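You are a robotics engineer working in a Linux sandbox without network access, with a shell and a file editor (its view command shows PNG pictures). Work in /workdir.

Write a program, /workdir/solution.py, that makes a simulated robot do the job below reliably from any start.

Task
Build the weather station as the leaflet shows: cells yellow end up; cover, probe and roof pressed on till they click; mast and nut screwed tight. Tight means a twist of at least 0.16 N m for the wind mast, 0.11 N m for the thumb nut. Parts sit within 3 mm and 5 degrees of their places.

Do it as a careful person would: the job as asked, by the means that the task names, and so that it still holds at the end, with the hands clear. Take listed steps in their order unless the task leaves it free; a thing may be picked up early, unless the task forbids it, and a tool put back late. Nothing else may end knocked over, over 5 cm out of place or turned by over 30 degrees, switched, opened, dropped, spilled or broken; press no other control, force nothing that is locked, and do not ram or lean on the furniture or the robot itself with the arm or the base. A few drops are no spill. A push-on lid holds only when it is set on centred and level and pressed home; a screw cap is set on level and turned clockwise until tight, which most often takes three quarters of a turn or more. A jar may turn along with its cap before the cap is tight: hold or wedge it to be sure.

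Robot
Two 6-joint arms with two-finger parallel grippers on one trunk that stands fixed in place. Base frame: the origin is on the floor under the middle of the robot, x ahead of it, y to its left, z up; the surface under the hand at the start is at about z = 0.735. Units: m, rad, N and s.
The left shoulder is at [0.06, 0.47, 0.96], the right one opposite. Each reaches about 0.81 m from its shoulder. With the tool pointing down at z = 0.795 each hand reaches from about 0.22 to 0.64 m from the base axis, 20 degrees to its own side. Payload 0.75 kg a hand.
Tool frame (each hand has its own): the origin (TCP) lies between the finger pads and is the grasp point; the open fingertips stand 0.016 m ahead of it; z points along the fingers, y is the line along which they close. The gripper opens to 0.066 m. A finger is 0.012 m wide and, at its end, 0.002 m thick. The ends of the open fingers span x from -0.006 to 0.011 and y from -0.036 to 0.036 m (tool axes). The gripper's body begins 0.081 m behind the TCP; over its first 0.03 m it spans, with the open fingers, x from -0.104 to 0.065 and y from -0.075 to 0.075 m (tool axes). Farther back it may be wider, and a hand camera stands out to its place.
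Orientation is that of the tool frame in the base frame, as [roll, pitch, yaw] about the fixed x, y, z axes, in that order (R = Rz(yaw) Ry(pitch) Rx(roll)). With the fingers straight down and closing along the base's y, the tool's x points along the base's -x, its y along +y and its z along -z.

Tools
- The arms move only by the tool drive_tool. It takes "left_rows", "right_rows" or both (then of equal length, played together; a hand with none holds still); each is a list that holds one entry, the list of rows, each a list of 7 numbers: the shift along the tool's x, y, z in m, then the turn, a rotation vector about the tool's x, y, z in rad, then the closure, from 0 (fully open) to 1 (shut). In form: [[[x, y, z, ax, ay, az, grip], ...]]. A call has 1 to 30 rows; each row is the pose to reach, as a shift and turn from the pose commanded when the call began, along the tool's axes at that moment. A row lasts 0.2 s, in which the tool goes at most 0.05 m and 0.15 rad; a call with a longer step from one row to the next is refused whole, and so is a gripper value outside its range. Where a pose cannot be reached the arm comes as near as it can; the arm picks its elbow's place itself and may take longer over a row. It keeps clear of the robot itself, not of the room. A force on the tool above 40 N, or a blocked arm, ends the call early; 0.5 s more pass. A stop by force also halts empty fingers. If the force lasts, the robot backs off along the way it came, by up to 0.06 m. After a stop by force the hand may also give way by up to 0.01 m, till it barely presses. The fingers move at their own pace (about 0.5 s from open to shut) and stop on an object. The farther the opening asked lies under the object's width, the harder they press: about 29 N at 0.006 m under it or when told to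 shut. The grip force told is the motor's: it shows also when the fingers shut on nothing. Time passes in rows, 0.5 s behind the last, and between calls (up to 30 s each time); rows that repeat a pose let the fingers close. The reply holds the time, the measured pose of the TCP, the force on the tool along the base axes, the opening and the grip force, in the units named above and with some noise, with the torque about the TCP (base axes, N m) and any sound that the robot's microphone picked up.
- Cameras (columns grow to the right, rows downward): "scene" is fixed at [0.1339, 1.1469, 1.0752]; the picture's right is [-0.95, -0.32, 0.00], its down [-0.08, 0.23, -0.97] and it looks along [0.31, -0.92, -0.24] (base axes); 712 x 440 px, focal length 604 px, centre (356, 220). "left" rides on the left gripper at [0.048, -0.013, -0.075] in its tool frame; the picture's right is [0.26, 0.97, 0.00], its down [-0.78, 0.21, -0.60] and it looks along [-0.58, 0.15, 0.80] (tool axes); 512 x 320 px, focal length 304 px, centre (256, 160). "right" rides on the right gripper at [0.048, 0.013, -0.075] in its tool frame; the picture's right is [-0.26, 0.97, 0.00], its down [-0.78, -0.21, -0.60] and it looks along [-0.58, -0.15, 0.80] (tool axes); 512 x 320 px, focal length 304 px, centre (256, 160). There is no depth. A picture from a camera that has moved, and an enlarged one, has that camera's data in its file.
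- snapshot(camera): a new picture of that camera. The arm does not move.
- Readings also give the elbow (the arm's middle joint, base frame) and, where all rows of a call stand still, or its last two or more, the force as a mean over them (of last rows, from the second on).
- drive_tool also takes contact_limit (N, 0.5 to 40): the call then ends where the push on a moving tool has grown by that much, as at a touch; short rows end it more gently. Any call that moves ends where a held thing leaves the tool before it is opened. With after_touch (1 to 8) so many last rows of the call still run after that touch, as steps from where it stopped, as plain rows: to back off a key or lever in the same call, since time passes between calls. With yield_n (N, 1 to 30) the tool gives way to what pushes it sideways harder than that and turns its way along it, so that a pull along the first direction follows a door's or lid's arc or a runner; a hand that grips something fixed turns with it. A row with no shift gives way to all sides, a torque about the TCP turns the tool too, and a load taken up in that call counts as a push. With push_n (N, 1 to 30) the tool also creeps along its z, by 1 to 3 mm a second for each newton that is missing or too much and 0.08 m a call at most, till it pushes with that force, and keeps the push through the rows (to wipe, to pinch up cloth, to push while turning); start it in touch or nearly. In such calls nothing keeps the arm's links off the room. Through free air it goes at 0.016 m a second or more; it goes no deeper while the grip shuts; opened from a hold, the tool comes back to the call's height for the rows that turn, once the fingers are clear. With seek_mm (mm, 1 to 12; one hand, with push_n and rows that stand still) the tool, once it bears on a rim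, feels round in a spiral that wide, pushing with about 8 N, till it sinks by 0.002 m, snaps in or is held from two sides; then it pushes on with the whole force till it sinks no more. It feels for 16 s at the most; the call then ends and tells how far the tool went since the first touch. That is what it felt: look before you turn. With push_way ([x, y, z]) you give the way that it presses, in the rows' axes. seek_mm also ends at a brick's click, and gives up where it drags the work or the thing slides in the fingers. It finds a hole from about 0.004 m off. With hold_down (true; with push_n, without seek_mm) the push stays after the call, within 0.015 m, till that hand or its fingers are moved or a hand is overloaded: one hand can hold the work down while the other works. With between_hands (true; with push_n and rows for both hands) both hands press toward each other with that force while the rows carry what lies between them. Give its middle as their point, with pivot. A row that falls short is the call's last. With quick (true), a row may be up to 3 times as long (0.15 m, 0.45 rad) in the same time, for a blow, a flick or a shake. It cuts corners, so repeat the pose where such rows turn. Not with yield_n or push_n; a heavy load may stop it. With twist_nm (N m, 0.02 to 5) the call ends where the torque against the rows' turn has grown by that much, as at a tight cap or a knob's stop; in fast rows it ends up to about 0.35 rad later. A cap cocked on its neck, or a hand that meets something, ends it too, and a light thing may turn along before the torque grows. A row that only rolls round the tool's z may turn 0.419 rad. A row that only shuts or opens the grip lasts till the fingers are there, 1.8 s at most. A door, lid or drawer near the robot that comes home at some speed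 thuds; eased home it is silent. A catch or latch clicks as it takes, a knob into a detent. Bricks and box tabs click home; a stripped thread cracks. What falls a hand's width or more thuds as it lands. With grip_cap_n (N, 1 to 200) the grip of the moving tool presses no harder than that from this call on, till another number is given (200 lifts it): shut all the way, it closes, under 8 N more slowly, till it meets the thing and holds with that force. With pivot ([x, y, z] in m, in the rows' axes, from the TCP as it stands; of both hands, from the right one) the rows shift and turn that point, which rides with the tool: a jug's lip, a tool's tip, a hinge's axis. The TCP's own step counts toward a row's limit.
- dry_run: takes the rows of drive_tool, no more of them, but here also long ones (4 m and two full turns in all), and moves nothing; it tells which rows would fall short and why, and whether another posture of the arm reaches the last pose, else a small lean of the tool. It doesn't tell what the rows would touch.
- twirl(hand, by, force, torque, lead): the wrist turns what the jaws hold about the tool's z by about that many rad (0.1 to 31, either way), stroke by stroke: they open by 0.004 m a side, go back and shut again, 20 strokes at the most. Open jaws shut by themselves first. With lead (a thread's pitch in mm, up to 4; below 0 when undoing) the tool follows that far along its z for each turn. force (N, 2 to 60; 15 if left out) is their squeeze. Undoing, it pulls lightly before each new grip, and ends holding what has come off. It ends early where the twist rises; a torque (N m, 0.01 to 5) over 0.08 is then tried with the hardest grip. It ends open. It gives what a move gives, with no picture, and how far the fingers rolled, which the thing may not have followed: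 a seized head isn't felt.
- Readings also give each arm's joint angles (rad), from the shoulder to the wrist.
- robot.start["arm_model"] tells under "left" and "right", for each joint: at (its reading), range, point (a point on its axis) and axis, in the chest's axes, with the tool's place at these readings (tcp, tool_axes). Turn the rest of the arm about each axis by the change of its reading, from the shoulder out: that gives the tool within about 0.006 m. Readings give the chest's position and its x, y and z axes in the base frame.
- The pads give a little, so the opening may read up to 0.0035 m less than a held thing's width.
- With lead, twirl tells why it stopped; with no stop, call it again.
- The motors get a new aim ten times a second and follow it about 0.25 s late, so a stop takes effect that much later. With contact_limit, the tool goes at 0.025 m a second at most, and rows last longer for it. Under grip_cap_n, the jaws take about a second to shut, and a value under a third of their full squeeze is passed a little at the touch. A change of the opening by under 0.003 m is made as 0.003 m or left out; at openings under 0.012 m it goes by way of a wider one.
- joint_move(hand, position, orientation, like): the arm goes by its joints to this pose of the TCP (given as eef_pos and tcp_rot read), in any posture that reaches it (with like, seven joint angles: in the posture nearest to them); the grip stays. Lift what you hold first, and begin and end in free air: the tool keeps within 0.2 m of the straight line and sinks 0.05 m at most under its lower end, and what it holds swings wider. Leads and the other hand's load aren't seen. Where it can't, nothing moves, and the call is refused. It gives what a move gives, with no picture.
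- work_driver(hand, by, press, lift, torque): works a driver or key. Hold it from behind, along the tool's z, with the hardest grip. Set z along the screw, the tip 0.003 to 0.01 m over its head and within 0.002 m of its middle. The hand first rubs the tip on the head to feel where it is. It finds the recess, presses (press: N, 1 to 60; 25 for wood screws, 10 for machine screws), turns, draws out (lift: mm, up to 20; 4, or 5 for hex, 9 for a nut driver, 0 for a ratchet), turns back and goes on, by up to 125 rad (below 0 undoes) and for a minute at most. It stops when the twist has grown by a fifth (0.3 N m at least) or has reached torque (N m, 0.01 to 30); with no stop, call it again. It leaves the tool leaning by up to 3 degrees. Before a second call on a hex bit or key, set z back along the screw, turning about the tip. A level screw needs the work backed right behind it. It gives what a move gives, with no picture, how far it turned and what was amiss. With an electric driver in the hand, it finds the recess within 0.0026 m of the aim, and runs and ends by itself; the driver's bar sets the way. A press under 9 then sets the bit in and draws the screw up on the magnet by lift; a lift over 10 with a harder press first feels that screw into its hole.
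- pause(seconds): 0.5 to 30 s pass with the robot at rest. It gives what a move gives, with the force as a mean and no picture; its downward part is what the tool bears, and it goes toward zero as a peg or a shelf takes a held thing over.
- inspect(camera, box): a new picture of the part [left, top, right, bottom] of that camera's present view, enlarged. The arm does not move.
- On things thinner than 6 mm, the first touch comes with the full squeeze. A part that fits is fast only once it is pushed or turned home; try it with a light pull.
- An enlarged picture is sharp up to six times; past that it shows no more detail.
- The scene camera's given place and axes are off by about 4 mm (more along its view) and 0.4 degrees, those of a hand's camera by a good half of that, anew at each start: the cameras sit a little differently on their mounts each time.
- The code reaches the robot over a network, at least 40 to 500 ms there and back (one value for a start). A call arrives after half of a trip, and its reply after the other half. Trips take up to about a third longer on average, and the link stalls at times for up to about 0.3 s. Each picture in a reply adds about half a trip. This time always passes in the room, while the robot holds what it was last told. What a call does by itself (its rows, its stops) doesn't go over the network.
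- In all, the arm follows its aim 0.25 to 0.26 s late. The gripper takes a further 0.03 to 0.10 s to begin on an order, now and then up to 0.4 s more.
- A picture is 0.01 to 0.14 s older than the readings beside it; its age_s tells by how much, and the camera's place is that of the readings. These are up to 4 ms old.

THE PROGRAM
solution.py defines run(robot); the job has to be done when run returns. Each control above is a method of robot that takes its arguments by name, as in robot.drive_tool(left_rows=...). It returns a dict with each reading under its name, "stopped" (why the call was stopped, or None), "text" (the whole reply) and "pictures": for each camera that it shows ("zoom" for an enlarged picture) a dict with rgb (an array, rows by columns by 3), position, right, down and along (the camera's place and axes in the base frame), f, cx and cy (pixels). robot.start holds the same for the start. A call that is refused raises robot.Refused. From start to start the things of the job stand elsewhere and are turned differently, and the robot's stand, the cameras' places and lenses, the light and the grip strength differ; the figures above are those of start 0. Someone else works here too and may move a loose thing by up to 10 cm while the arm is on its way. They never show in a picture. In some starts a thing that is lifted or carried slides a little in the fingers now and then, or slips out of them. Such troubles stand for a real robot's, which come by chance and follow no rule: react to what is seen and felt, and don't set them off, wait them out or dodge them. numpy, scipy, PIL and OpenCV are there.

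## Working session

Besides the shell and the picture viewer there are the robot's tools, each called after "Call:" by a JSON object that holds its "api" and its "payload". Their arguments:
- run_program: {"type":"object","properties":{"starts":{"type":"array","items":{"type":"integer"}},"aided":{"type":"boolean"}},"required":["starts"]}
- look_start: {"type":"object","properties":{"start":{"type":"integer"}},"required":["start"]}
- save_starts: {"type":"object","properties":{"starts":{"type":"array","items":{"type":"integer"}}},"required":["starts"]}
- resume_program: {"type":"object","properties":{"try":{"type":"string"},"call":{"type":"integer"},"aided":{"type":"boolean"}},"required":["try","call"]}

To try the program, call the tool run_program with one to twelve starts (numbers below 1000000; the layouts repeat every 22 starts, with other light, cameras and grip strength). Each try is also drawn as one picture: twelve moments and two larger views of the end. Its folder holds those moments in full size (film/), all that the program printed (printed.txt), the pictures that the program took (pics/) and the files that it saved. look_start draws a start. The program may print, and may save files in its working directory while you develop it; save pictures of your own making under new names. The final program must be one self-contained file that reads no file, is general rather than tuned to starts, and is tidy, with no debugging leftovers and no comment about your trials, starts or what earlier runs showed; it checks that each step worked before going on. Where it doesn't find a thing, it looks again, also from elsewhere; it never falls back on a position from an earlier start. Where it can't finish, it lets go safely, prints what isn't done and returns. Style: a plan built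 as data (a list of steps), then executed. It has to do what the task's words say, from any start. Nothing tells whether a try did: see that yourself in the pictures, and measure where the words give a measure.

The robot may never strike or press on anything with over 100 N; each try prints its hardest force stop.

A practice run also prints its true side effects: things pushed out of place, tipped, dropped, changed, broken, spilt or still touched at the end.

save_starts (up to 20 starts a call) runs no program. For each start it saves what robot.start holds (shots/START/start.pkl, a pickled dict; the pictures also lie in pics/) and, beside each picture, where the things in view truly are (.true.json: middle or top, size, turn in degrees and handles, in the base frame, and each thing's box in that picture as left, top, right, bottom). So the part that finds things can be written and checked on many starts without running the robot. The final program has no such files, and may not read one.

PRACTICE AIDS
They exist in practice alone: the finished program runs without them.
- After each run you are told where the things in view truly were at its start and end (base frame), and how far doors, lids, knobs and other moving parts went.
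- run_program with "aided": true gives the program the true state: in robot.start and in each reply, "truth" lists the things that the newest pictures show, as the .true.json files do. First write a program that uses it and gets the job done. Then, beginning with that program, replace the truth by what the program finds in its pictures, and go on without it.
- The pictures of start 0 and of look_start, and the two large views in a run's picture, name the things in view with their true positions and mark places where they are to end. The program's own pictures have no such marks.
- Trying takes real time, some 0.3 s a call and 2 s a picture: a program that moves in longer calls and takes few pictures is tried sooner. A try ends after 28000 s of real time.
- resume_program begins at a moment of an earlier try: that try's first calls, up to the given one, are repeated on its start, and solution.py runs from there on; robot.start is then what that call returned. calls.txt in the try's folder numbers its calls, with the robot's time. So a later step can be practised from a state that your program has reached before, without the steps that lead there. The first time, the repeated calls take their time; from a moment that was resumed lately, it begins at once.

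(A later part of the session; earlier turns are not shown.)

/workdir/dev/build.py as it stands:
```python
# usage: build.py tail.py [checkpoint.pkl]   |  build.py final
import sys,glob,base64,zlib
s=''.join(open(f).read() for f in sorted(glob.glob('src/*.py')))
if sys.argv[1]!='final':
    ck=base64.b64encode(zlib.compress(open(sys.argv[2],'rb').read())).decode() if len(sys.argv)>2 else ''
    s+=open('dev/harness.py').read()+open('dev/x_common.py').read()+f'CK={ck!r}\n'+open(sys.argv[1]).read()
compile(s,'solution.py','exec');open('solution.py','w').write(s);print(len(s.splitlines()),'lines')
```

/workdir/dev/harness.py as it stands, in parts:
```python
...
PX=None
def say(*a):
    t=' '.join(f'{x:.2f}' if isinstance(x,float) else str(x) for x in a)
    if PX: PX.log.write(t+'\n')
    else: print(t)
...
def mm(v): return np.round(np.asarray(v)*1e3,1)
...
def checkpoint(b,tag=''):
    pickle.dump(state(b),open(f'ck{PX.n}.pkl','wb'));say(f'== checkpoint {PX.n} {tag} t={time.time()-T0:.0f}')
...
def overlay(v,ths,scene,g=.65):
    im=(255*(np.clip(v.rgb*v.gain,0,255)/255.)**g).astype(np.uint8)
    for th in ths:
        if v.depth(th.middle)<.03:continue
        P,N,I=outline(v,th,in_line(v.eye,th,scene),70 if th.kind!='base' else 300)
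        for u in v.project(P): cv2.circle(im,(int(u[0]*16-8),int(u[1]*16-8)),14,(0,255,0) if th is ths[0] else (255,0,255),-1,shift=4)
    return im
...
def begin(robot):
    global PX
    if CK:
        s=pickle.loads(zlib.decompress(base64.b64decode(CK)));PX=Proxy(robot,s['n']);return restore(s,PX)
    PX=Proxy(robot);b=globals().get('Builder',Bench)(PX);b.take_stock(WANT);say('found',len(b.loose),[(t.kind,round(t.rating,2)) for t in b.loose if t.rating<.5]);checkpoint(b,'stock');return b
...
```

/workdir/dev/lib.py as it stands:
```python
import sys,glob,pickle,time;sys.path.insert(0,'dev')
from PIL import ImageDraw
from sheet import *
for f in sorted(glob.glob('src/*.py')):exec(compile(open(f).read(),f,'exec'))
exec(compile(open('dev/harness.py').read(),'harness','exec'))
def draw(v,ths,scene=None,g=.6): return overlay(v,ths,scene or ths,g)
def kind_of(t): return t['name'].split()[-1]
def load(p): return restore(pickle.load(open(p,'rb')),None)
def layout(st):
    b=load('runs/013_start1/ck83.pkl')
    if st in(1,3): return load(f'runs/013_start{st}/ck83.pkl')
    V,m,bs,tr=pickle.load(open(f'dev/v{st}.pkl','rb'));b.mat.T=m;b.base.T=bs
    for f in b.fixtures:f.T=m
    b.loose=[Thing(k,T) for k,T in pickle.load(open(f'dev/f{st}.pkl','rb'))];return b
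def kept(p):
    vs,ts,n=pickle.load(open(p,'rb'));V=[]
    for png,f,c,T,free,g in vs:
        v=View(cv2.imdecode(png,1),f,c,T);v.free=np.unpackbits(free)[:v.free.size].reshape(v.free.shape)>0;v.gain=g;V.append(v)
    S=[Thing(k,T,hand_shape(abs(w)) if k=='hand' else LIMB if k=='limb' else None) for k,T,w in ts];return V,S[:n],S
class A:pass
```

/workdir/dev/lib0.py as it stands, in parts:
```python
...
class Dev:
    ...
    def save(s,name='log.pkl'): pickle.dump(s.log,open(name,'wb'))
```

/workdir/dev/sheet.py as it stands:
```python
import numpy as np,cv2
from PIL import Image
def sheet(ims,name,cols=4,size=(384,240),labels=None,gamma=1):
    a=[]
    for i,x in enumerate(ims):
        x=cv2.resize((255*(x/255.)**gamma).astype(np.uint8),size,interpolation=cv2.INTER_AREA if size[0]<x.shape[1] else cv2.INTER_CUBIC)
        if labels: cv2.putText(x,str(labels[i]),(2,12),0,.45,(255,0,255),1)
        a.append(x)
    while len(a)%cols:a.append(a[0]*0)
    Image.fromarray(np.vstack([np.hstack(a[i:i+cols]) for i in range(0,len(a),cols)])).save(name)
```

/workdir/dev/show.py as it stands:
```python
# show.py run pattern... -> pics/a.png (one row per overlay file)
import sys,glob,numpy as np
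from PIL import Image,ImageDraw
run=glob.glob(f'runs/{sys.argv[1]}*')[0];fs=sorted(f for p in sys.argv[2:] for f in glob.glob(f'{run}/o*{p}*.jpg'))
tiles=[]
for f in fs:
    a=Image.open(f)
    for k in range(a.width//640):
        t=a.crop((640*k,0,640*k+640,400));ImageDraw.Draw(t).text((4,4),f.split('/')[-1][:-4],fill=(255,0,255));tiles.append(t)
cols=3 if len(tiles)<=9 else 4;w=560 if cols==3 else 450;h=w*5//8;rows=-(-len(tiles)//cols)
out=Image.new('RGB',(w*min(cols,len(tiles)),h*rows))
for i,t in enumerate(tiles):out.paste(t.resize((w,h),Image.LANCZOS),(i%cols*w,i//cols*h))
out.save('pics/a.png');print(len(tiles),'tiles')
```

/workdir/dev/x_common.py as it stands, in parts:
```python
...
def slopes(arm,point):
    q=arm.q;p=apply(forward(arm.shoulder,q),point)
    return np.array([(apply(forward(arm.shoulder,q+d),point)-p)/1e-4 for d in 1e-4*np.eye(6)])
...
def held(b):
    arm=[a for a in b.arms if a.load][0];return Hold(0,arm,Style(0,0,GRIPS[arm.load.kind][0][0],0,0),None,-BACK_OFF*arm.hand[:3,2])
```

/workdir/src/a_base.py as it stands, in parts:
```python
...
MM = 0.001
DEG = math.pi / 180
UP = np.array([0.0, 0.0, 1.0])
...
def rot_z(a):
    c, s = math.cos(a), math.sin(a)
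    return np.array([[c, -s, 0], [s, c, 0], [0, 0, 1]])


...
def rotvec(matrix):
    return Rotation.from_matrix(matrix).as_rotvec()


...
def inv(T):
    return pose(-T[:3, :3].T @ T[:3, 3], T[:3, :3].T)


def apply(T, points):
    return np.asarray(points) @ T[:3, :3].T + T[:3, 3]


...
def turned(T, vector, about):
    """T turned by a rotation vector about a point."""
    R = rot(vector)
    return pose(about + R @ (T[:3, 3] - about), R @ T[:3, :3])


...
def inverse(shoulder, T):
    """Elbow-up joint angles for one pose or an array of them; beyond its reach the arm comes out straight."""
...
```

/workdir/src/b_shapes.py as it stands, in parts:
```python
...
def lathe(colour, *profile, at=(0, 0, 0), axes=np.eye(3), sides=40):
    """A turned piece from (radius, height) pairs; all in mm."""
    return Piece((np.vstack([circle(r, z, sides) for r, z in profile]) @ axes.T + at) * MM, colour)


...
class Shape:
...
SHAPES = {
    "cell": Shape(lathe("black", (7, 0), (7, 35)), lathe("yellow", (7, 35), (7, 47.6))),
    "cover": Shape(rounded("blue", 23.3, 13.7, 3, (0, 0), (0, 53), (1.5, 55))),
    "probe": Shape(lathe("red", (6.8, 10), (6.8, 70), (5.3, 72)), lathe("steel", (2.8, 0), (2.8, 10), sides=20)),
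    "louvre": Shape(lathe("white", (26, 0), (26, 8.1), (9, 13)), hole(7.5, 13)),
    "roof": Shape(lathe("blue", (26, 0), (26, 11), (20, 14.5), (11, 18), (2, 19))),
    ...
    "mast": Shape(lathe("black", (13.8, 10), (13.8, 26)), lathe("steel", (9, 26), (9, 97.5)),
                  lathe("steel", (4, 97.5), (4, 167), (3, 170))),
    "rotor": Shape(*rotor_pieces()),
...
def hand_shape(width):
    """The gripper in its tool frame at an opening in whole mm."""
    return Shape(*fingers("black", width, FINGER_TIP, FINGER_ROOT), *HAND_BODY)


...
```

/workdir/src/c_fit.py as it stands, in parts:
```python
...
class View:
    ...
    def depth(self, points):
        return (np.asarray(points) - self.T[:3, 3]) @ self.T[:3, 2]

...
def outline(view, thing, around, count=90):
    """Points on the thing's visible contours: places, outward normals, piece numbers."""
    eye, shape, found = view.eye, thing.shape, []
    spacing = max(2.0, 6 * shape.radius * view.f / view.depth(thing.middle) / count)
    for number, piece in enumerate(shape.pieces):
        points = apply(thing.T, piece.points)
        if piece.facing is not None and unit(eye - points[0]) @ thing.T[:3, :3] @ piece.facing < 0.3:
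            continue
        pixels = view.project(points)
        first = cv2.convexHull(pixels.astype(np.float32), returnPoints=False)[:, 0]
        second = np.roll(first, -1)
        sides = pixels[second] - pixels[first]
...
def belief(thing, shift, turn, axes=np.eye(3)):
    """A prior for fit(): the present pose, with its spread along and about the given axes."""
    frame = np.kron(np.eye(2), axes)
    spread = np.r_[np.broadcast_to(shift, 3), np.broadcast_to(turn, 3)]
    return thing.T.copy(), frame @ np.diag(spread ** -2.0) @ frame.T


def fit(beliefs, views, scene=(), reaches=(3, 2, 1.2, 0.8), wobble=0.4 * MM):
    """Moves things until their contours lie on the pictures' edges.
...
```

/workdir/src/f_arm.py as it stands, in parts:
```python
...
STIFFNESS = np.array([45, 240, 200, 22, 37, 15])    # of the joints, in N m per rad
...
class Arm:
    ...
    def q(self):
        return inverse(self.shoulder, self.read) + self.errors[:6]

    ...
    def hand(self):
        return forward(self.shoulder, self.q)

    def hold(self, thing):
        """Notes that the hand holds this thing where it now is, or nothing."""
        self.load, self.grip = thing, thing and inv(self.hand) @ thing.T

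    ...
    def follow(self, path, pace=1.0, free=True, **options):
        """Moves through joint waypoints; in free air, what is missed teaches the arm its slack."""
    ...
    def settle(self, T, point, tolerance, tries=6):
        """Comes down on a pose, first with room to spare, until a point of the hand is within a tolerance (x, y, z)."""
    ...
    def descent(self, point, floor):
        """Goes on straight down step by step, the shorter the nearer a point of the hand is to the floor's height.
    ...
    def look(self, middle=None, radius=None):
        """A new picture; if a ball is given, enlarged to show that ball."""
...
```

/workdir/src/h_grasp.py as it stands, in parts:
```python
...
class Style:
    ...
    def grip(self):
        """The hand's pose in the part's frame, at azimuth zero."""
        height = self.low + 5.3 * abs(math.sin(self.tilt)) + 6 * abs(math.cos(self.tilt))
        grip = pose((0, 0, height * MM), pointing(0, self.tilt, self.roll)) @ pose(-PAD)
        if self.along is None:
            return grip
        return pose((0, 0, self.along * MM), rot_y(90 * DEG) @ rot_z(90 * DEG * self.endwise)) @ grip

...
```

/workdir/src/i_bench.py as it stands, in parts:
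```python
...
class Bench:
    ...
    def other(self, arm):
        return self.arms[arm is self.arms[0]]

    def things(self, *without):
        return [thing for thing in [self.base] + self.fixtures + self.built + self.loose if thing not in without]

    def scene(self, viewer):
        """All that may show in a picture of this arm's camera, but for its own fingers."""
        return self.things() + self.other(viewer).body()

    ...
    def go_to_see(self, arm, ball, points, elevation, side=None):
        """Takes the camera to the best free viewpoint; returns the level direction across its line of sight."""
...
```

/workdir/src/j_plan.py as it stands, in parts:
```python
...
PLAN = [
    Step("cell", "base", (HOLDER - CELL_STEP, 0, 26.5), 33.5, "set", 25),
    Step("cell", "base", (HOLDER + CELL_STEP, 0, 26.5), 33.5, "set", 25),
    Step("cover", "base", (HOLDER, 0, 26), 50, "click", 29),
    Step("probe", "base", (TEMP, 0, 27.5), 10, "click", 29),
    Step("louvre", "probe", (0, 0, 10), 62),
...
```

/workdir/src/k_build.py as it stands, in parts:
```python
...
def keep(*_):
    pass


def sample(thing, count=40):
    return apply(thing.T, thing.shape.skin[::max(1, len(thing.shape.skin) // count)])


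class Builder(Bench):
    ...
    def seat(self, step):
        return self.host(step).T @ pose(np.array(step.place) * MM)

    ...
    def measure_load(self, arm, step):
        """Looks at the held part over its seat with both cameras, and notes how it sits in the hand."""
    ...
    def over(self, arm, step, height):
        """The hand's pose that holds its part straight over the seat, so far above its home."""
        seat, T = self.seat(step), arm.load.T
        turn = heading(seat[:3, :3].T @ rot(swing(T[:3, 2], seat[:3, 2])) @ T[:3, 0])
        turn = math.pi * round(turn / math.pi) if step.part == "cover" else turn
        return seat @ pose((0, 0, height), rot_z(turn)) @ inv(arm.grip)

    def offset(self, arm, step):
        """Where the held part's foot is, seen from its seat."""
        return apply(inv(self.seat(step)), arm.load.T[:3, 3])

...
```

View /workdir/pics/a.png

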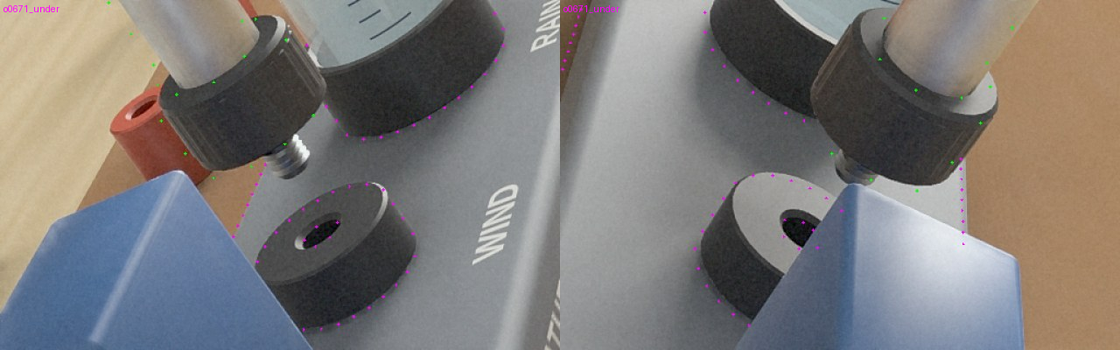

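```bash
cd /workdir; python3 dev/show.py 021 0532 0555 0571; grep -n "checkpoint 548" -A32 runs/021_start3/log.txt
```

```text
7 tiles
124:== checkpoint 548 hover roof t=1085
125-measure (0.8217821782178217, 166) (0.7647058823529411, 13) in hand [0.2 0.5 0.4]mm [-0.1 -0.3  0.8]deg base [0.1 0.4 0.2]mm [ 0. -0.  0.]deg host [ 0.4 -0.3 -0.6]mm [ 0.3  0.6 -0. ]deg
126-offset [-2.8  2.1 24.6]
127-== checkpoint 555 measured t=1116
128-    swoop [-1.1  1.  -0.3] [ 1.2 -3.  -2.2  1.2  1.3 -1.6]
129-    swoop [-1.1  0.   1.8] [ 0.7  0.9 -4.8  3.1  0.6 -2.8]
130-    swoop [ 0.1 -0.4 -0.7] [ 0.1  0.4 -5.3  4.7  1.8 -4.1]
131-aligned [-0.1 -0.4 12.4]
132-    low [ 0.3 -0.2] 10.10 f 0.00 push -0.19 F [ 2.33 -0.27  4.  ]
133-    low [-0.5  0.1] 7.40 f -0.00 push 0.94 F [ 1.96 -0.99  5.  ]
134-    low [-0.1  0.1] 5.30 f 0.00 push 0.24 F [ 2.1 -0.3  4.6]
135-    low [ 0.1 -0.2] 3.90 f 0.00 push 1.69 F [ 3.81 -1.46  6.4 ]
136-    low [ 0.3 -0.3] 3.60 f 0.00 push 2.01 F [10.23 -0.5   8.1 ]
137-    low [ 0.5 -0.3] 3.40 f 4.51 push 7.41 F [-4.71 -1.75 11.  ]
138-    low [ 0.4 -0.1] 3.30 f 9.91 push 12.47 F [-2.08  0.08 16.5 ]
139-  [566] {} None heard: snap
140-    low [-0.3  0.1] 1.80 f 14.97 push 18.61 F [14.7   0.15 25.4 ]
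141-lowered True [ 0.3 -0.6  1.8]
142-after (0.896551724137931, 130) [-0.9 -0.2  2.4]mm [ 11.   -0.6 173.9]deg
143-== checkpoint 571 done t=1184
144-examine tube (1.0, 136) 0.92 [-0.5  0.5 -0.1]mm [0.  0.  2.7]deg
145-hold right 20.00 Style(tilt=0.3490658503988659, roll=0, span=34, low=42, azimuth=None, along=None, endwise=False) 0.14 direct
146-pre (1.0, 58) 0.87 [ 0.   0.1 -0.2]mm [ 0.  -0.1 -0. ]deg
147-    swoop [ 0.7 -1.4  0.7] [-0.9  0.3 -1.2 -2.3 -0.4 -3.6]
148-    swoop [ 0.5  0.4 -0.8] [-1.  -1.  -0.9 -1.6  1.  -4.2]
149-at [-0.5 -0.4  0.8]mm [-0.1  0.1 -0. ]deg
150-width 32.90 34 [-0.6 -0.5  1.3]mm [ 0.1  0.1 -0.2]deg
151-lifted 32.90
152-== checkpoint 584 hover tube t=1220
153-measure (0.7651515151515151, 101) (0.8076923076923077, 63) in hand [0.5 0.6 0.4]mm [-0.2  0.2 -0.6]deg base [ 0.6 -0.4 -0.4]mm [-0.  -0.  -0.1]deg host [ 0.6 -0.4 -0.4]mm [-0.  -0.  -0.1]deg
154-offset [-0.4  0.2 32.7]
155-== checkpoint 591 measured t=1246
156-    swoop [-2.7 -2.1 -2.3] [-2.4 -0.4 -6.9  2.7  1.8 -5.3]
```

View /workdir/pics/a.png

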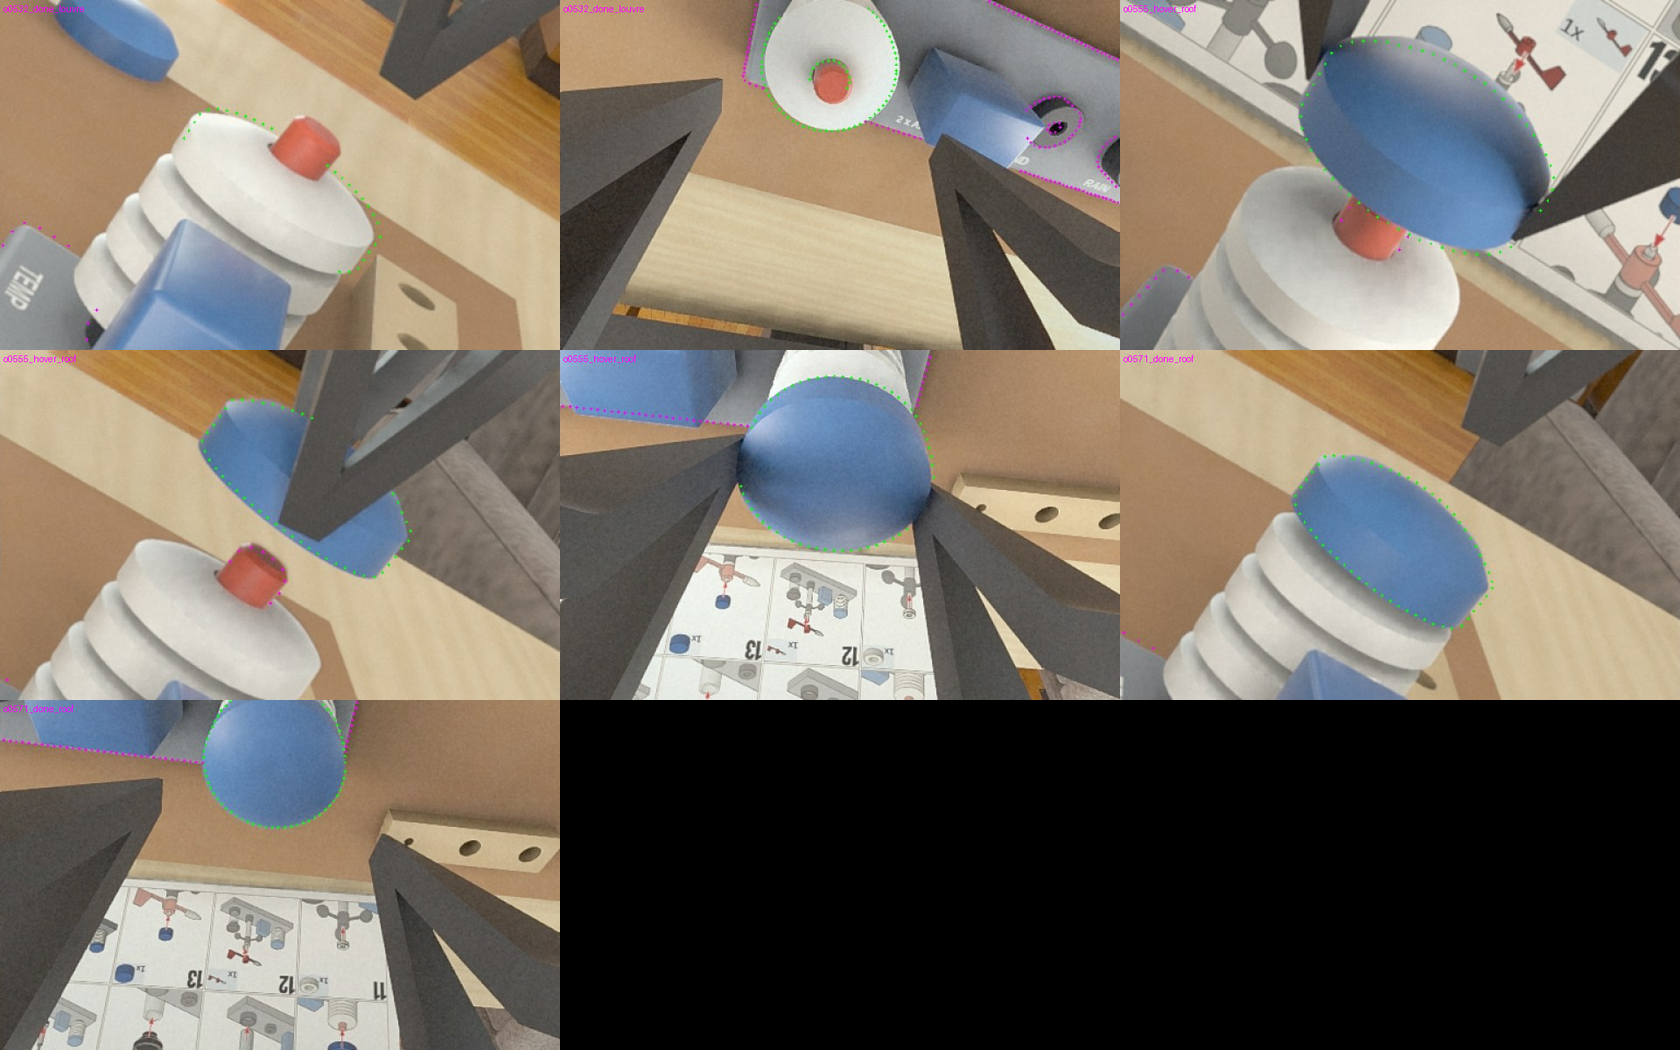

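```bash
cd /workdir; export OMP_NUM_THREADS=1 OPENBLAS_NUM_THREADS=1; cat > /tmp/e.py <<'E'
exec(open('dev/lib.py').read())
V,ths,S=kept('runs/021_start3/o0671_under.pkl')
m,base=ths
m.shape=Shape(lathe("steel",(2.3,0),(3,0.8),(3,10),sides=20),*SHAPES['mast'].pieces)
print(fit({m:belief(m,3*MM,.03),base:belief(base,MM,.002)},V,S,(5,3,2,1,.6,.4),MM))
ims=[overlay(v,ths,S) for v in V]
print(V[0].rgb.shape)
Image.fromarray(np.hstack(ims)).save('pics/a.png')
print(mm(apply(inv(base.T),m.T[:3,3])))
E
python3 /tmp/e.py
```

```text
{<__main__.Thing object at 0x7f7eea19a120>: (0.85, 34), <__main__.Thing object at 0x7f7eea1b1e50>: (0.6666666666666666, 22)}
(320, 512, 3)
[36.9 -1.8 52. ]
```

View /workdir/pics/a.png

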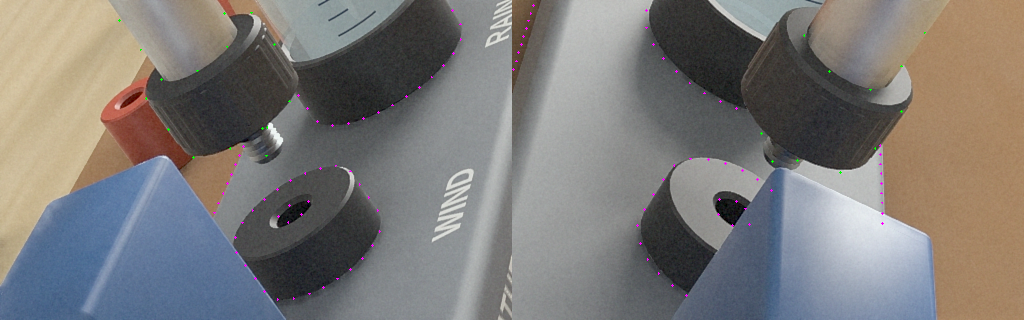

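```bash
cd /workdir; export OMP_NUM_THREADS=1 OPENBLAS_NUM_THREADS=1; python3 - <<'E'
import re
def sub(f,a,b):
    s=open(f).read();assert s.count(a)==1,(f,a,s.count(a));open(f,'w').write(s.replace(a,b))
sub('src/b_shapes.py','''lathe("steel", (4, 97.5), (4, 167), (3, 170))),''','''lathe("steel", (4, 97.5), (4, 167), (3, 170)), lathe("steel", (2.3, 0), (3, 0.8), (3, 10), sides=20)),''')
sub('src/c_fit.py','spacing = max(2.0, 6 * shape.radius * view.f / view.depth(thing.middle) / count)','spacing = np.clip(6 * shape.radius * view.f / view.depth(thing.middle) / count, 2, 14)')
E
cat > dev/sub.py <<'E'
def sub(f,a,b,n=1):
    f=f if '/' in f else __import__('glob').glob(f'src/{f}_*.py')[0]
    s=open(f).read();assert s.count(a)==n,(f,a,s.count(a));open(f,'w').write(s.replace(a,b))
E
cat > dev/t_exp.py <<'E'
def tilt_of(T): return np.round(T[:2,2]/DEG,1)
def stroke(b,arm,centre,angle,force,parts=1,**o):
    H0=arm.hand;foot=apply(inv(H0),centre)
    for p in range(parts):
        path=[inverse(arm.shoulder,turned(H0,-a*UP,centre)) for a in np.linspace(angle*p/parts,angle*(p+1)/parts,1+math.ceil(abs(angle)/parts/.1))[1:]]
        old=arm.bias.copy();arm.bias=old-force*slopes(arm,foot)[:,2]/STIFFNESS
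        r=arm.follow(path,.5,False,**o)
        if not r['stopped']: arm.bias=old
        tw=arm.torque[2]+np.cross(arm.hand[:3,3]-centre,arm.force)[2]
        say('  stroke',round(rotvec(arm.hand[:3,:3]@H0[:3,:3].T)[2]/DEG,1),'foot',mm(apply(arm.hand,foot)-centre),'M',arm.torque,'F',arm.force@rot_z(arm.q[0]),'w',mm(arm.width))
        if r['stopped']: break
    return r
def run(robot):
    b=begin(robot);step=PLAN[11];hold=held(b);arm=hold.arm;w=b.other(arm)
    roof=[t for t in b.built if t.kind=='roof'][0];ball=(roof.middle-UP*.015,.05);V=[]
    for az in (0,45,90,135):
        b.go_to_see(w,ball,sample(roof),15*DEG,rot_z(az*DEG)[:,0]);V.append(w.look(*ball))
    ths=[roof]+[t for t in b.built if t.kind=='louvre'];old=[t.T.copy() for t in ths]
    s=fit({t:belief(t,2*MM,.05) for t in ths},V,b.scene(w),(4,3,2,1.2,.8,.5),.5*MM)
    for t in ths: say(t.kind,s[t],mm(apply(inv(b.base.T),t.T[:3,3])),tilt_of(t.T))
    keep('roof',V,ths,b.scene(w))
    b.measure_load(arm,step);say('offset',mm(b.offset(arm,step)));checkpoint(b,'measured')
    foot=arm.grip[:3,3]
    arm.settle(b.over(arm,step,(step.travel+3)*MM),foot,np.array([.7,.7,2])*MM);say('aligned',mm(b.offset(arm,step)))
    for r,push,hw in itertools.islice(arm.descent(foot,b.seat(step)[2,3]+.009),12):
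        if push>3 or hw<.2*MM and b.offset(arm,step)[2]<9*MM:break
    say('down',mm(b.offset(arm,step)));checkpoint(b,'down')
    c=arm.load.T[:3,3].copy();ball=(c+UP*.012,.03)
    keep('down',[w.look(*ball)],[arm.load,b.base],b.things())
    stroke(b,arm,c,45*DEG,3,3)
    keep('turned',[w.look(*ball)],[arm.load,b.base],b.things());checkpoint(b,'turned')
E
python3 dev/build.py dev/t_exp.py runs/021_start3/ck671.pkl
```

```text
1991 lines
```

Call:
{"api": "resume_program", "payload": {"try": "021_start3", "call": 671}}

```text
start 3: the program ran to its end; ended at 1731 s after 37 calls; force stops 1, the hardest at 40 N; side effects: station mast is still touched; picture: runs/022_start3/film.png
truly, at the start (base frame, m): penlight cell middle [0.518, 0.328, 0.769], turned -157.0 degrees; penlight cell middle [0.474, 0.366, 0.769], turned -62.0 degrees; shield louvre middle [0.447, 0.087, 0.75], turned -163.0 degrees; shield louvre middle [0.418, 0.461, 0.75], turned 91.0 degrees; shield louvre middle [0.601, 0.455, 0.75], turned 52.0 degrees; shield louvre middle [0.446, 0.201, 0.75], turned 16.0 degrees; rain tube middle [0.479, -0.199, 0.779], turned 137.0 degrees; rain funnel middle [0.494, -0.323, 0.76], turned -20.0 degrees; cup rotor middle [0.691, -0.322, 0.759], turned 17.0 degrees; spacer ring middle [0.588, -0.214, 0.748], turned 78.0 degrees; wind vane middle [0.645, -0.126, 0.764], turned -90.0 degrees; cell cover middle [0.692, 0.418, 0.758], turned -114.0 degrees; temperature probe middle [0.63, 0.265, 0.786], turned -90.0 degrees; shield roof middle [0.492, 0.474, 0.753], turned -70.0 degrees; wind mast middle [0.54, -0.175, 0.834], turned -90.0 degrees; thumb nut middle [0.509, -0.417, 0.743], turned -78.0 degrees
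truly, at the end (base frame, m): shield louvre middle [0.543, 0.159, 0.801], turned -158.0 degrees; shield louvre middle [0.543, 0.159, 0.827], turned -85.0 degrees; shield louvre middle [0.543, 0.159, 0.814], turned 98.0 degrees; shield louvre middle [0.542, 0.159, 0.788], turned -123.0 degrees; rain tube middle [0.541, -0.06, 0.805], turned -139.0 degrees; rain funnel middle [0.541, -0.06, 0.845], turned 107.0 degrees; cup rotor middle [0.692, -0.323, 0.759], turned 17.0 degrees; spacer ring middle [0.589, -0.214, 0.748], turned 77.0 degrees; wind vane middle [0.646, -0.126, 0.764], turned -90.0 degrees; cell cover middle [0.541, 0.084, 0.799], turned 90.0 degrees; temperature probe middle [0.542, 0.159, 0.808], turned -62.0 degrees; shield roof middle [0.543, 0.159, 0.845], turned 137.0 degrees; wind mast middle [0.538, 0.017, 0.872], turned -147.0 degrees; thumb nut middle [0.509, -0.417, 0.743], turned -78.0 degrees; weather station base middle [0.542, 0.049, 0.774], turned -90.0 degrees; cork work board middle [0.541, 0.05, 0.747], turned -90.0 degrees
```

```bash
cd /workdir; cat runs/022_start3/log.txt; python3 dev/show.py 022 _
```

```text
roof (0.7922077922077922, 183) [-111.     0.5   92.5] [1.6 0.4]
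louvre (0.934640522875817, 143) [-111.5   -0.3   39.5] [-0.3  0.4]
louvre (0.8035714285714286, 45) [-111.6   -0.2   52.3] [ 1.3 -1. ]
louvre (0.9074074074074074, 49) [-111.3    0.4   65.4] [0.6 0.5]
louvre (0.9491525423728814, 56) [-111.3    0.7   78.1] [ 0.8 -0.4]
measure (0.8046875, 103) (0.7076023391812866, 121) in hand [ 7.  -0.9  2. ]mm [ 0.4  2.5 -0.6]deg base [ 0.1 -0.2  0.5]mm [-0.  0. -0.]deg host [ 0.1 -0.2  0.5]mm [-0.  0. -0.]deg
offset [ 5.8 -2.  18.4]
== checkpoint 684 measured t=1179
    swoop [ 6.1  5.1 12.9] [ 0.4  6.4  1.7  0.3  2.3 -1.5]
    swoop [ 5.9  7.3 18.7] [-0.3 17.7 11.4 -2.1  4.6 -0.4]
    swoop [ 4.4  8.5 18. ] [-2.5 31.7 12.  -7.1 11.8  4.1]
    swoop [ 4.2  6.9 16.4] [ -3.1  40.7  22.5 -10.1  12.1   3.8]
    swoop [ 4.9  4.8 13.2] [ -3.4  48.3  30.3 -10.5  13.7   2.6]
    swoop [ 5.1  3.4 13. ] [ -1.4  59.   32.3 -13.8  17.1   2.3]
    swoop [ 4.3  2.6 13. ] [ -0.2  66.1  42.3 -14.   14.1   1.5]
aligned [-2.6  4.2 26. ]
    low [0.3 2.7] 16.70 f 0.00 push 0.37 F [13.12 -0.76 35.4 ]
  [693] {} stopped in row 4 (right hand): the force on the tool passed its limit at 40 N (the readings are from after the stop); the commanded pose is now the measured one stopped in row 4 (right hand): the force on the tool passed its limit at 40 N (the readings are from after the stop); the commanded pose is now the measured one
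    low [0.4 5.9] 17.10 f 0.00 push -32.67 F [-4.97  0.01 -0.6 ]
    low [-0.9  3.2] 16.90 f -0.00 push -7.59 F [-21.61   0.48  21.7 ]
    low [-0.9  3.2] 16.90 f -0.00 push -8.08 F [-1.8   0.35 24.5 ]
    low [-0.9  3.2] 16.90 f -0.00 push -9.06 F [-2.5   0.15 23.4 ]
    low [-0.9  3.2] 16.90 f -0.00 push -7.49 F [-1.69 -0.14 25.1 ]
    low [-1.1  3.3] 16.90 f -0.00 push -8.16 F [-1.93  0.98 24.4 ]
    low [-1.1  3.3] 16.90 f -0.00 push -7.20 F [-2.9   0.75 25.2 ]
    low [-1.1  3.3] 16.90 f -0.00 push -8.69 F [-1.76  1.49 23.9 ]
    low [-1.1  3.3] 16.90 f -0.00 push -7.81 F [-2.81  0.55 24.6 ]
    low [-1.1  3.3] 16.90 f -0.00 push -8.06 F [-1.88  0.41 24.5 ]
    low [-1.1  3.3] 16.90 f -0.00 push -8.22 F [-2.16  0.39 24.3 ]
down [-5.9  3.2 25.9]
== checkpoint 703 down t=1365
  stroke -14.70 foot [-0.7 -2.   5.8] M [-0.18  0.27  0.07] F [27.94 -0.18 -2.7 ] w 6.90
  stroke -30.00 foot [-0.1 -1.1  5.9] M [ 0.28 -0.15  0.03] F [-21.91  -1.07  -2.  ] w 6.90
  stroke -45.40 foot [-1.9 -1.8  5.1] M [ 0.15 -0.08  0.09] F [-22.8   -0.62  -0.6 ] w 6.90
== checkpoint 708 turned t=1385
9 tiles
```

View /workdir/pics/a.png

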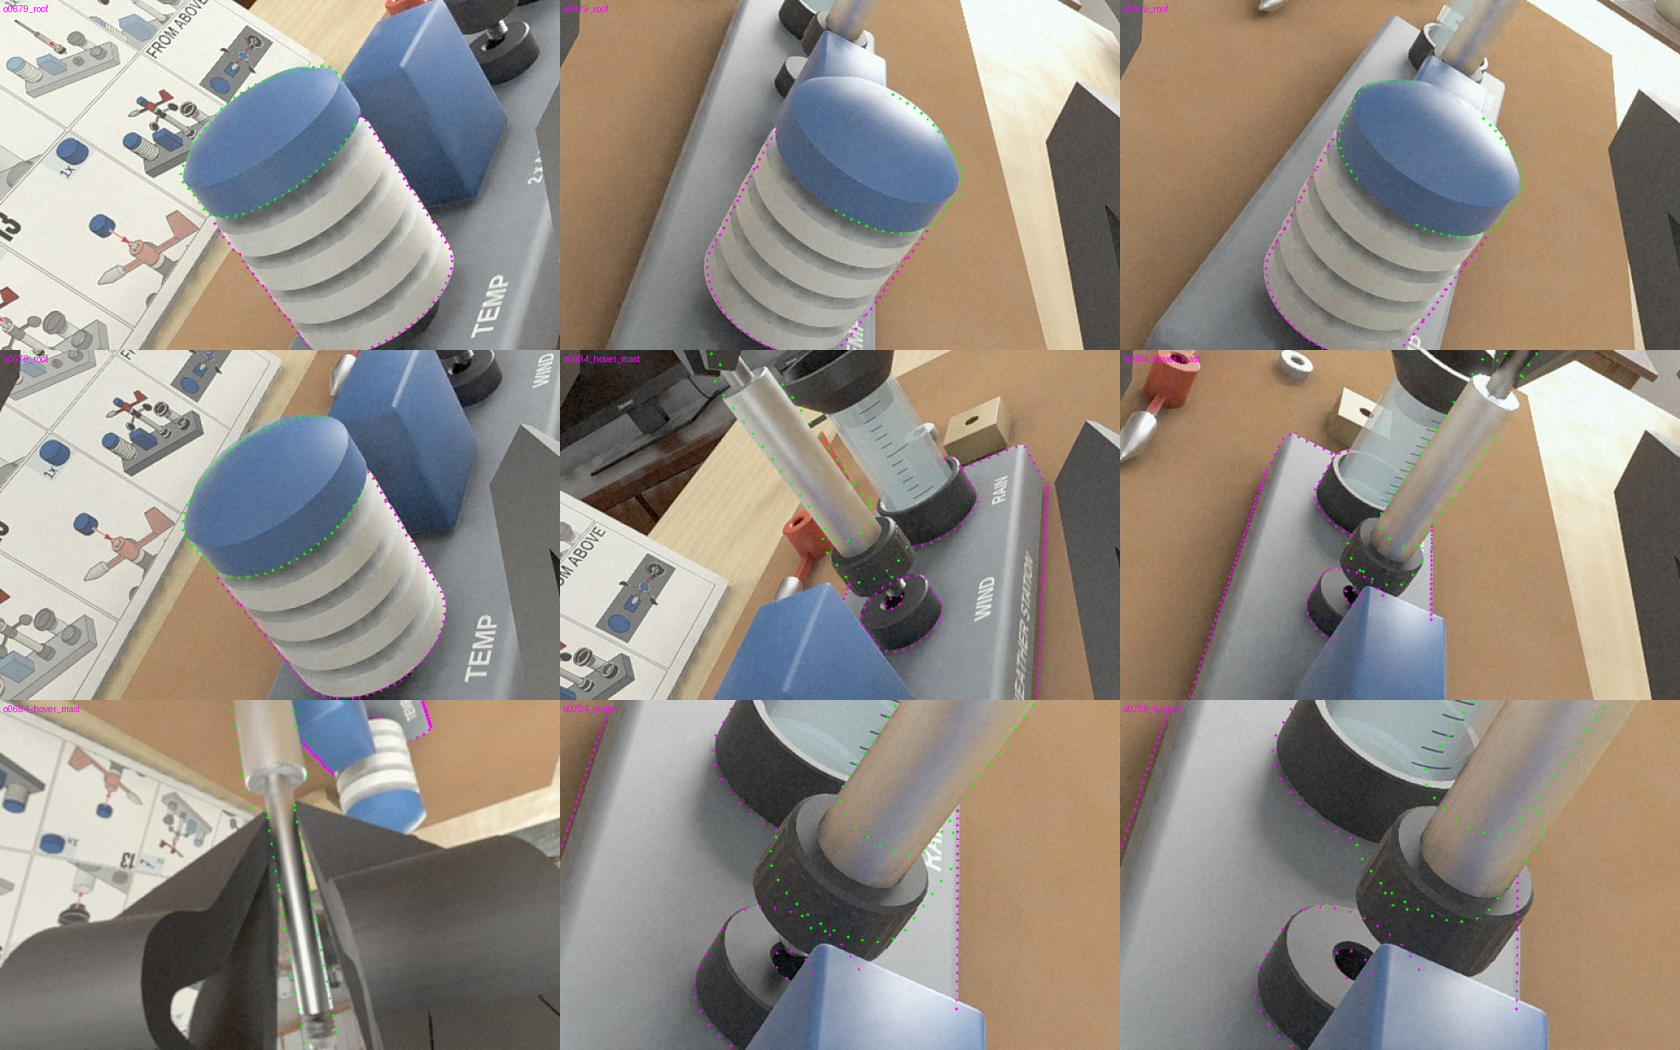

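```bash
cd /workdir; export OMP_NUM_THREADS=1 OPENBLAS_NUM_THREADS=1; tail -48 runs/022_start3/calls.txt | cut -c1-200; cat > /tmp/e.py <<'E'
exec(open('dev/lib.py').read())
V,ths,S=kept('runs/022_start3/o0679_roof.pkl')
ims=[overlay(v,[t for t in S if t.kind=='mast'],S) for v in V]
ims=[cv2.resize(im[:110,250:],None,fx=3,fy=3,interpolation=cv2.INTER_CUBIC) for im in ims]
Image.fromarray(np.vstack([np.hstack(ims[:2]),np.hstack(ims[2:])])).save('pics/a.png')
E
python3 /tmp/e.py; ls runs/022_start3/film runs/022_start3/pics | head -40
```

```text
661 1626.7 s drive_tool
662 1627.0 s snapshot
663 1630.1 s drive_tool
664 1633.4 s drive_tool
665 1634.9 s drive_tool
666 1636.9 s drive_tool
667 1642.5 s drive_tool
668 1648.2 s drive_tool
669 1648.6 s inspect
670 1652.5 s drive_tool
671 1652.8 s inspect
672 1657.9 s drive_tool
673 1658.3 s inspect
674 1663.1 s drive_tool
675 1663.5 s inspect
676 1666.0 s drive_tool
677 1666.4 s inspect
678 1670.0 s drive_tool
679 1670.4 s inspect
680 1673.3 s drive_tool
681 1673.6 s inspect
682 1677.6 s drive_tool
683 1678.0 s inspect
684 1678.6 s snapshot
685 1683.0 s drive_tool
686 1686.9 s drive_tool
687 1689.5 s drive_tool
688 1692.4 s drive_tool
689 1694.8 s drive_tool
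690 1698.7 s drive_tool
691 1701.2 s drive_tool
692 1702.9 s drive_tool
693 1704.4 s drive_tool
694 1706.1 s drive_tool
695 1707.7 s drive_tool
696 1709.4 s drive_tool
697 1711.0 s drive_tool
698 1712.8 s drive_tool
699 1714.5 s drive_tool
700 1716.2 s drive_tool
701 1717.9 s drive_tool
702 1719.5 s drive_tool
703 1721.2 s drive_tool
704 1721.6 s inspect
705 1724.9 s drive_tool
706 1727.6 s drive_tool
707 1730.0 s drive_tool
708 1730.4 s inspect
runs/022_start3/film:
00_890s.png
01_937s.png
02_988s.png
03_1098s.png
04_1156s.png
05_1225s.png
06_1291s.png
07_1359s.png
08_1431s.png
09_1598s.png
10_1683s.png
11_1731s.png

runs/022_start3/pics:
743_zoom.json
743_zoom.png
745_zoom.json
745_zoom.png
747_zoom.json
747_zoom.png
749_zoom.json
749_zoom.png
751_zoom.json
751_zoom.png
753_zoom.json
753_zoom.png
755_zoom.json
755_zoom.png
756_right.json
756_right.png
777_zoom.json
777_zoom.png
781_zoom.json
781_zoom.png
```

View /workdir/pics/a.png

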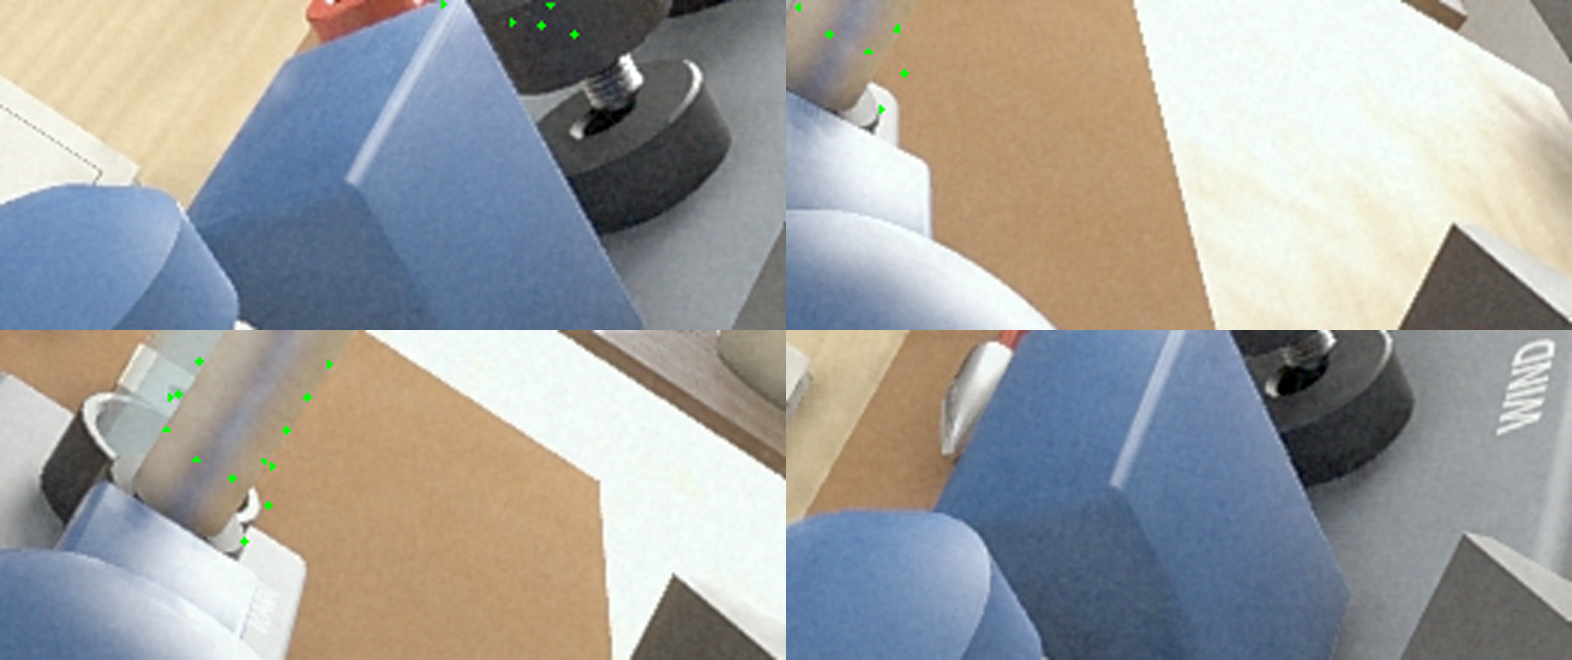

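```bash
cd /workdir; tail -12 runs/021_start3/calls.txt; cat > dev/t_a.py <<'E'
def run(robot):
    b=begin(robot);print(robot.start['right_width'],robot.start['right_grip_force'],robot.start['text'][-300:])
    for k in range(6):
        r=PX.pause(seconds=1 if k<3 else 5);print(r['clock'],r['right_width'],r['right_grip_force'],r['right_eef_pos'])
    th=b.arms[1].load;keep('own',[b.arms[1].look(),b.arms[0].look(th.T[:3,3],.04)],[th],b.things())
E
python3 dev/build.py dev/t_a.py runs/021_start3/ck671.pkl
```

```text
660 1621.0 s drive_tool
661 1626.2 s drive_tool
662 1626.5 s snapshot
663 1629.6 s drive_tool
664 1632.9 s drive_tool
665 1634.4 s drive_tool
666 1636.4 s drive_tool
667 1642.0 s drive_tool
668 1647.7 s drive_tool
669 1648.1 s inspect
670 1652.0 s drive_tool
671 1652.3 s inspect
1965 lines
```

Call:
{"api": "resume_program", "payload": {"try": "021_start3", "call": 671}}

```text
start 3: the program ran to its end; ended at 1677 s after 8 calls; force stops 0; side effects: station mast is still touched; picture: runs/023_start3/film.png
truly, at the start (base frame, m): penlight cell middle [0.518, 0.328, 0.769], turned -157.0 degrees; penlight cell middle [0.474, 0.366, 0.769], turned -62.0 degrees; shield louvre middle [0.447, 0.087, 0.75], turned -163.0 degrees; shield louvre middle [0.418, 0.461, 0.75], turned 91.0 degrees; shield louvre middle [0.601, 0.455, 0.75], turned 52.0 degrees; shield louvre middle [0.446, 0.201, 0.75], turned 16.0 degrees; rain tube middle [0.479, -0.199, 0.779], turned 137.0 degrees; rain funnel middle [0.494, -0.323, 0.76], turned -20.0 degrees; cup rotor middle [0.691, -0.322, 0.759], turned 17.0 degrees; spacer ring middle [0.588, -0.214, 0.748], turned 78.0 degrees; wind vane middle [0.645, -0.126, 0.764], turned -90.0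 degrees; cell cover middle [0.692, 0.418, 0.758], turned -114.0 degrees; temperature probe middle [0.63, 0.265, 0.786], turned -90.0 degrees; shield roof middle [0.492, 0.474, 0.753], turned -70.0 degrees; wind mast middle [0.54, -0.175, 0.834], turned -90.0 degrees; thumb nut middle [0.509, -0.417, 0.743], turned -78.0 degrees
truly, at the end (base frame, m): shield louvre middle [0.543, 0.159, 0.801], turned -158.0 degrees; shield louvre middle [0.544, 0.159, 0.827], turned -85.0 degrees; shield louvre middle [0.543, 0.159, 0.814], turned 98.0 degrees; shield louvre middle [0.543, 0.16, 0.788], turned -123.0 degrees; rain tube middle [0.541, -0.06, 0.805], turned -139.0 degrees; rain funnel middle [0.541, -0.06, 0.845], turned 107.0 degrees; cup rotor middle [0.692, -0.323, 0.759], turned 17.0 degrees; spacer ring middle [0.589, -0.214, 0.748], turned 77.0 degrees; wind vane middle [0.646, -0.126, 0.764], turned -90.0 degrees; cell cover middle [0.541, 0.084, 0.799], turned 90.0 degrees; shield roof middle [0.543, 0.159, 0.845], turned 137.0 degrees; wind mast middle [0.541, 0.013, 0.867], turned -102.0 degrees; thumb nut middle [0.509, -0.417, 0.743], turned -78.0 degrees; weather station base middle [0.542, 0.049, 0.774], turned -90.0 degrees; cork work board middle [0.541, 0.05, 0.747], turned -90.0 degrees; weather station leaflet middle [0.816, 0.079, 0.868], turned -88.0 degrees
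0.0069 29.8 5.33 times; it has an f, cx and cy of its own
1654.8 0.0069 30.0 [0.5391, 0.0178, 0.9044]
1656.8 0.0069 29.7 [0.5391, 0.0178, 0.9044]
1658.6 0.0069 30.3 [0.5391, 0.0178, 0.9044]
1664.5 0.0069 30.1 [0.5391, 0.0178, 0.9044]
1670.4 0.0069 29.7 [0.5391, 0.0178, 0.9044]
1676.2 0.0069 29.9 [0.5391, 0.0178, 0.9044]
```

```bash
cd /workdir; export OMP_NUM_THREADS=1 OPENBLAS_NUM_THREADS=1; cat > /tmp/e.py <<'E'
exec(open('dev/lib.py').read())
b=load('runs/021_start3/ck671.pkl');a=b.arms[1]
print(mm(a.read[:3,3]),mm(a.hand[:3,3]),mm(a.load.T[:3,3]),mm(apply(a.hand,hand_shape(18).solids[0].points)[:,2].min()))
E
python3 /tmp/e.py; python3 - <<'E'
from PIL import Image
import glob
fs=sorted(glob.glob('/workdir/runs/021_start3/film/*'));print(fs[-3:]);a=Image.open(fs[-1]);print(a.size)
g=sorted(glob.glob('/workdir/runs/023_start3/film/*'));print(g[-3:]);c=Image.open(g[-1])
o=Image.new('RGB',(a.width*2,a.height));o.paste(a,(0,0));o.paste(c,(a.width,0));o.save('/workdir/pics/a.png')
E
```

```text
[537.1  13.4 890.7] [537.3  10.8 891.3] [537.9  12.2 795. ] 873.1
['/workdir/runs/021_start3/film/09_1417s.png', '/workdir/runs/021_start3/film/10_1498s.png', '/workdir/runs/021_start3/film/11_1653s.png']
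(640, 400)
['/workdir/runs/023_start3/film/09_1677s.png', '/workdir/runs/023_start3/film/10_1677s.png', '/workdir/runs/023_start3/film/11_1677s.png']
```

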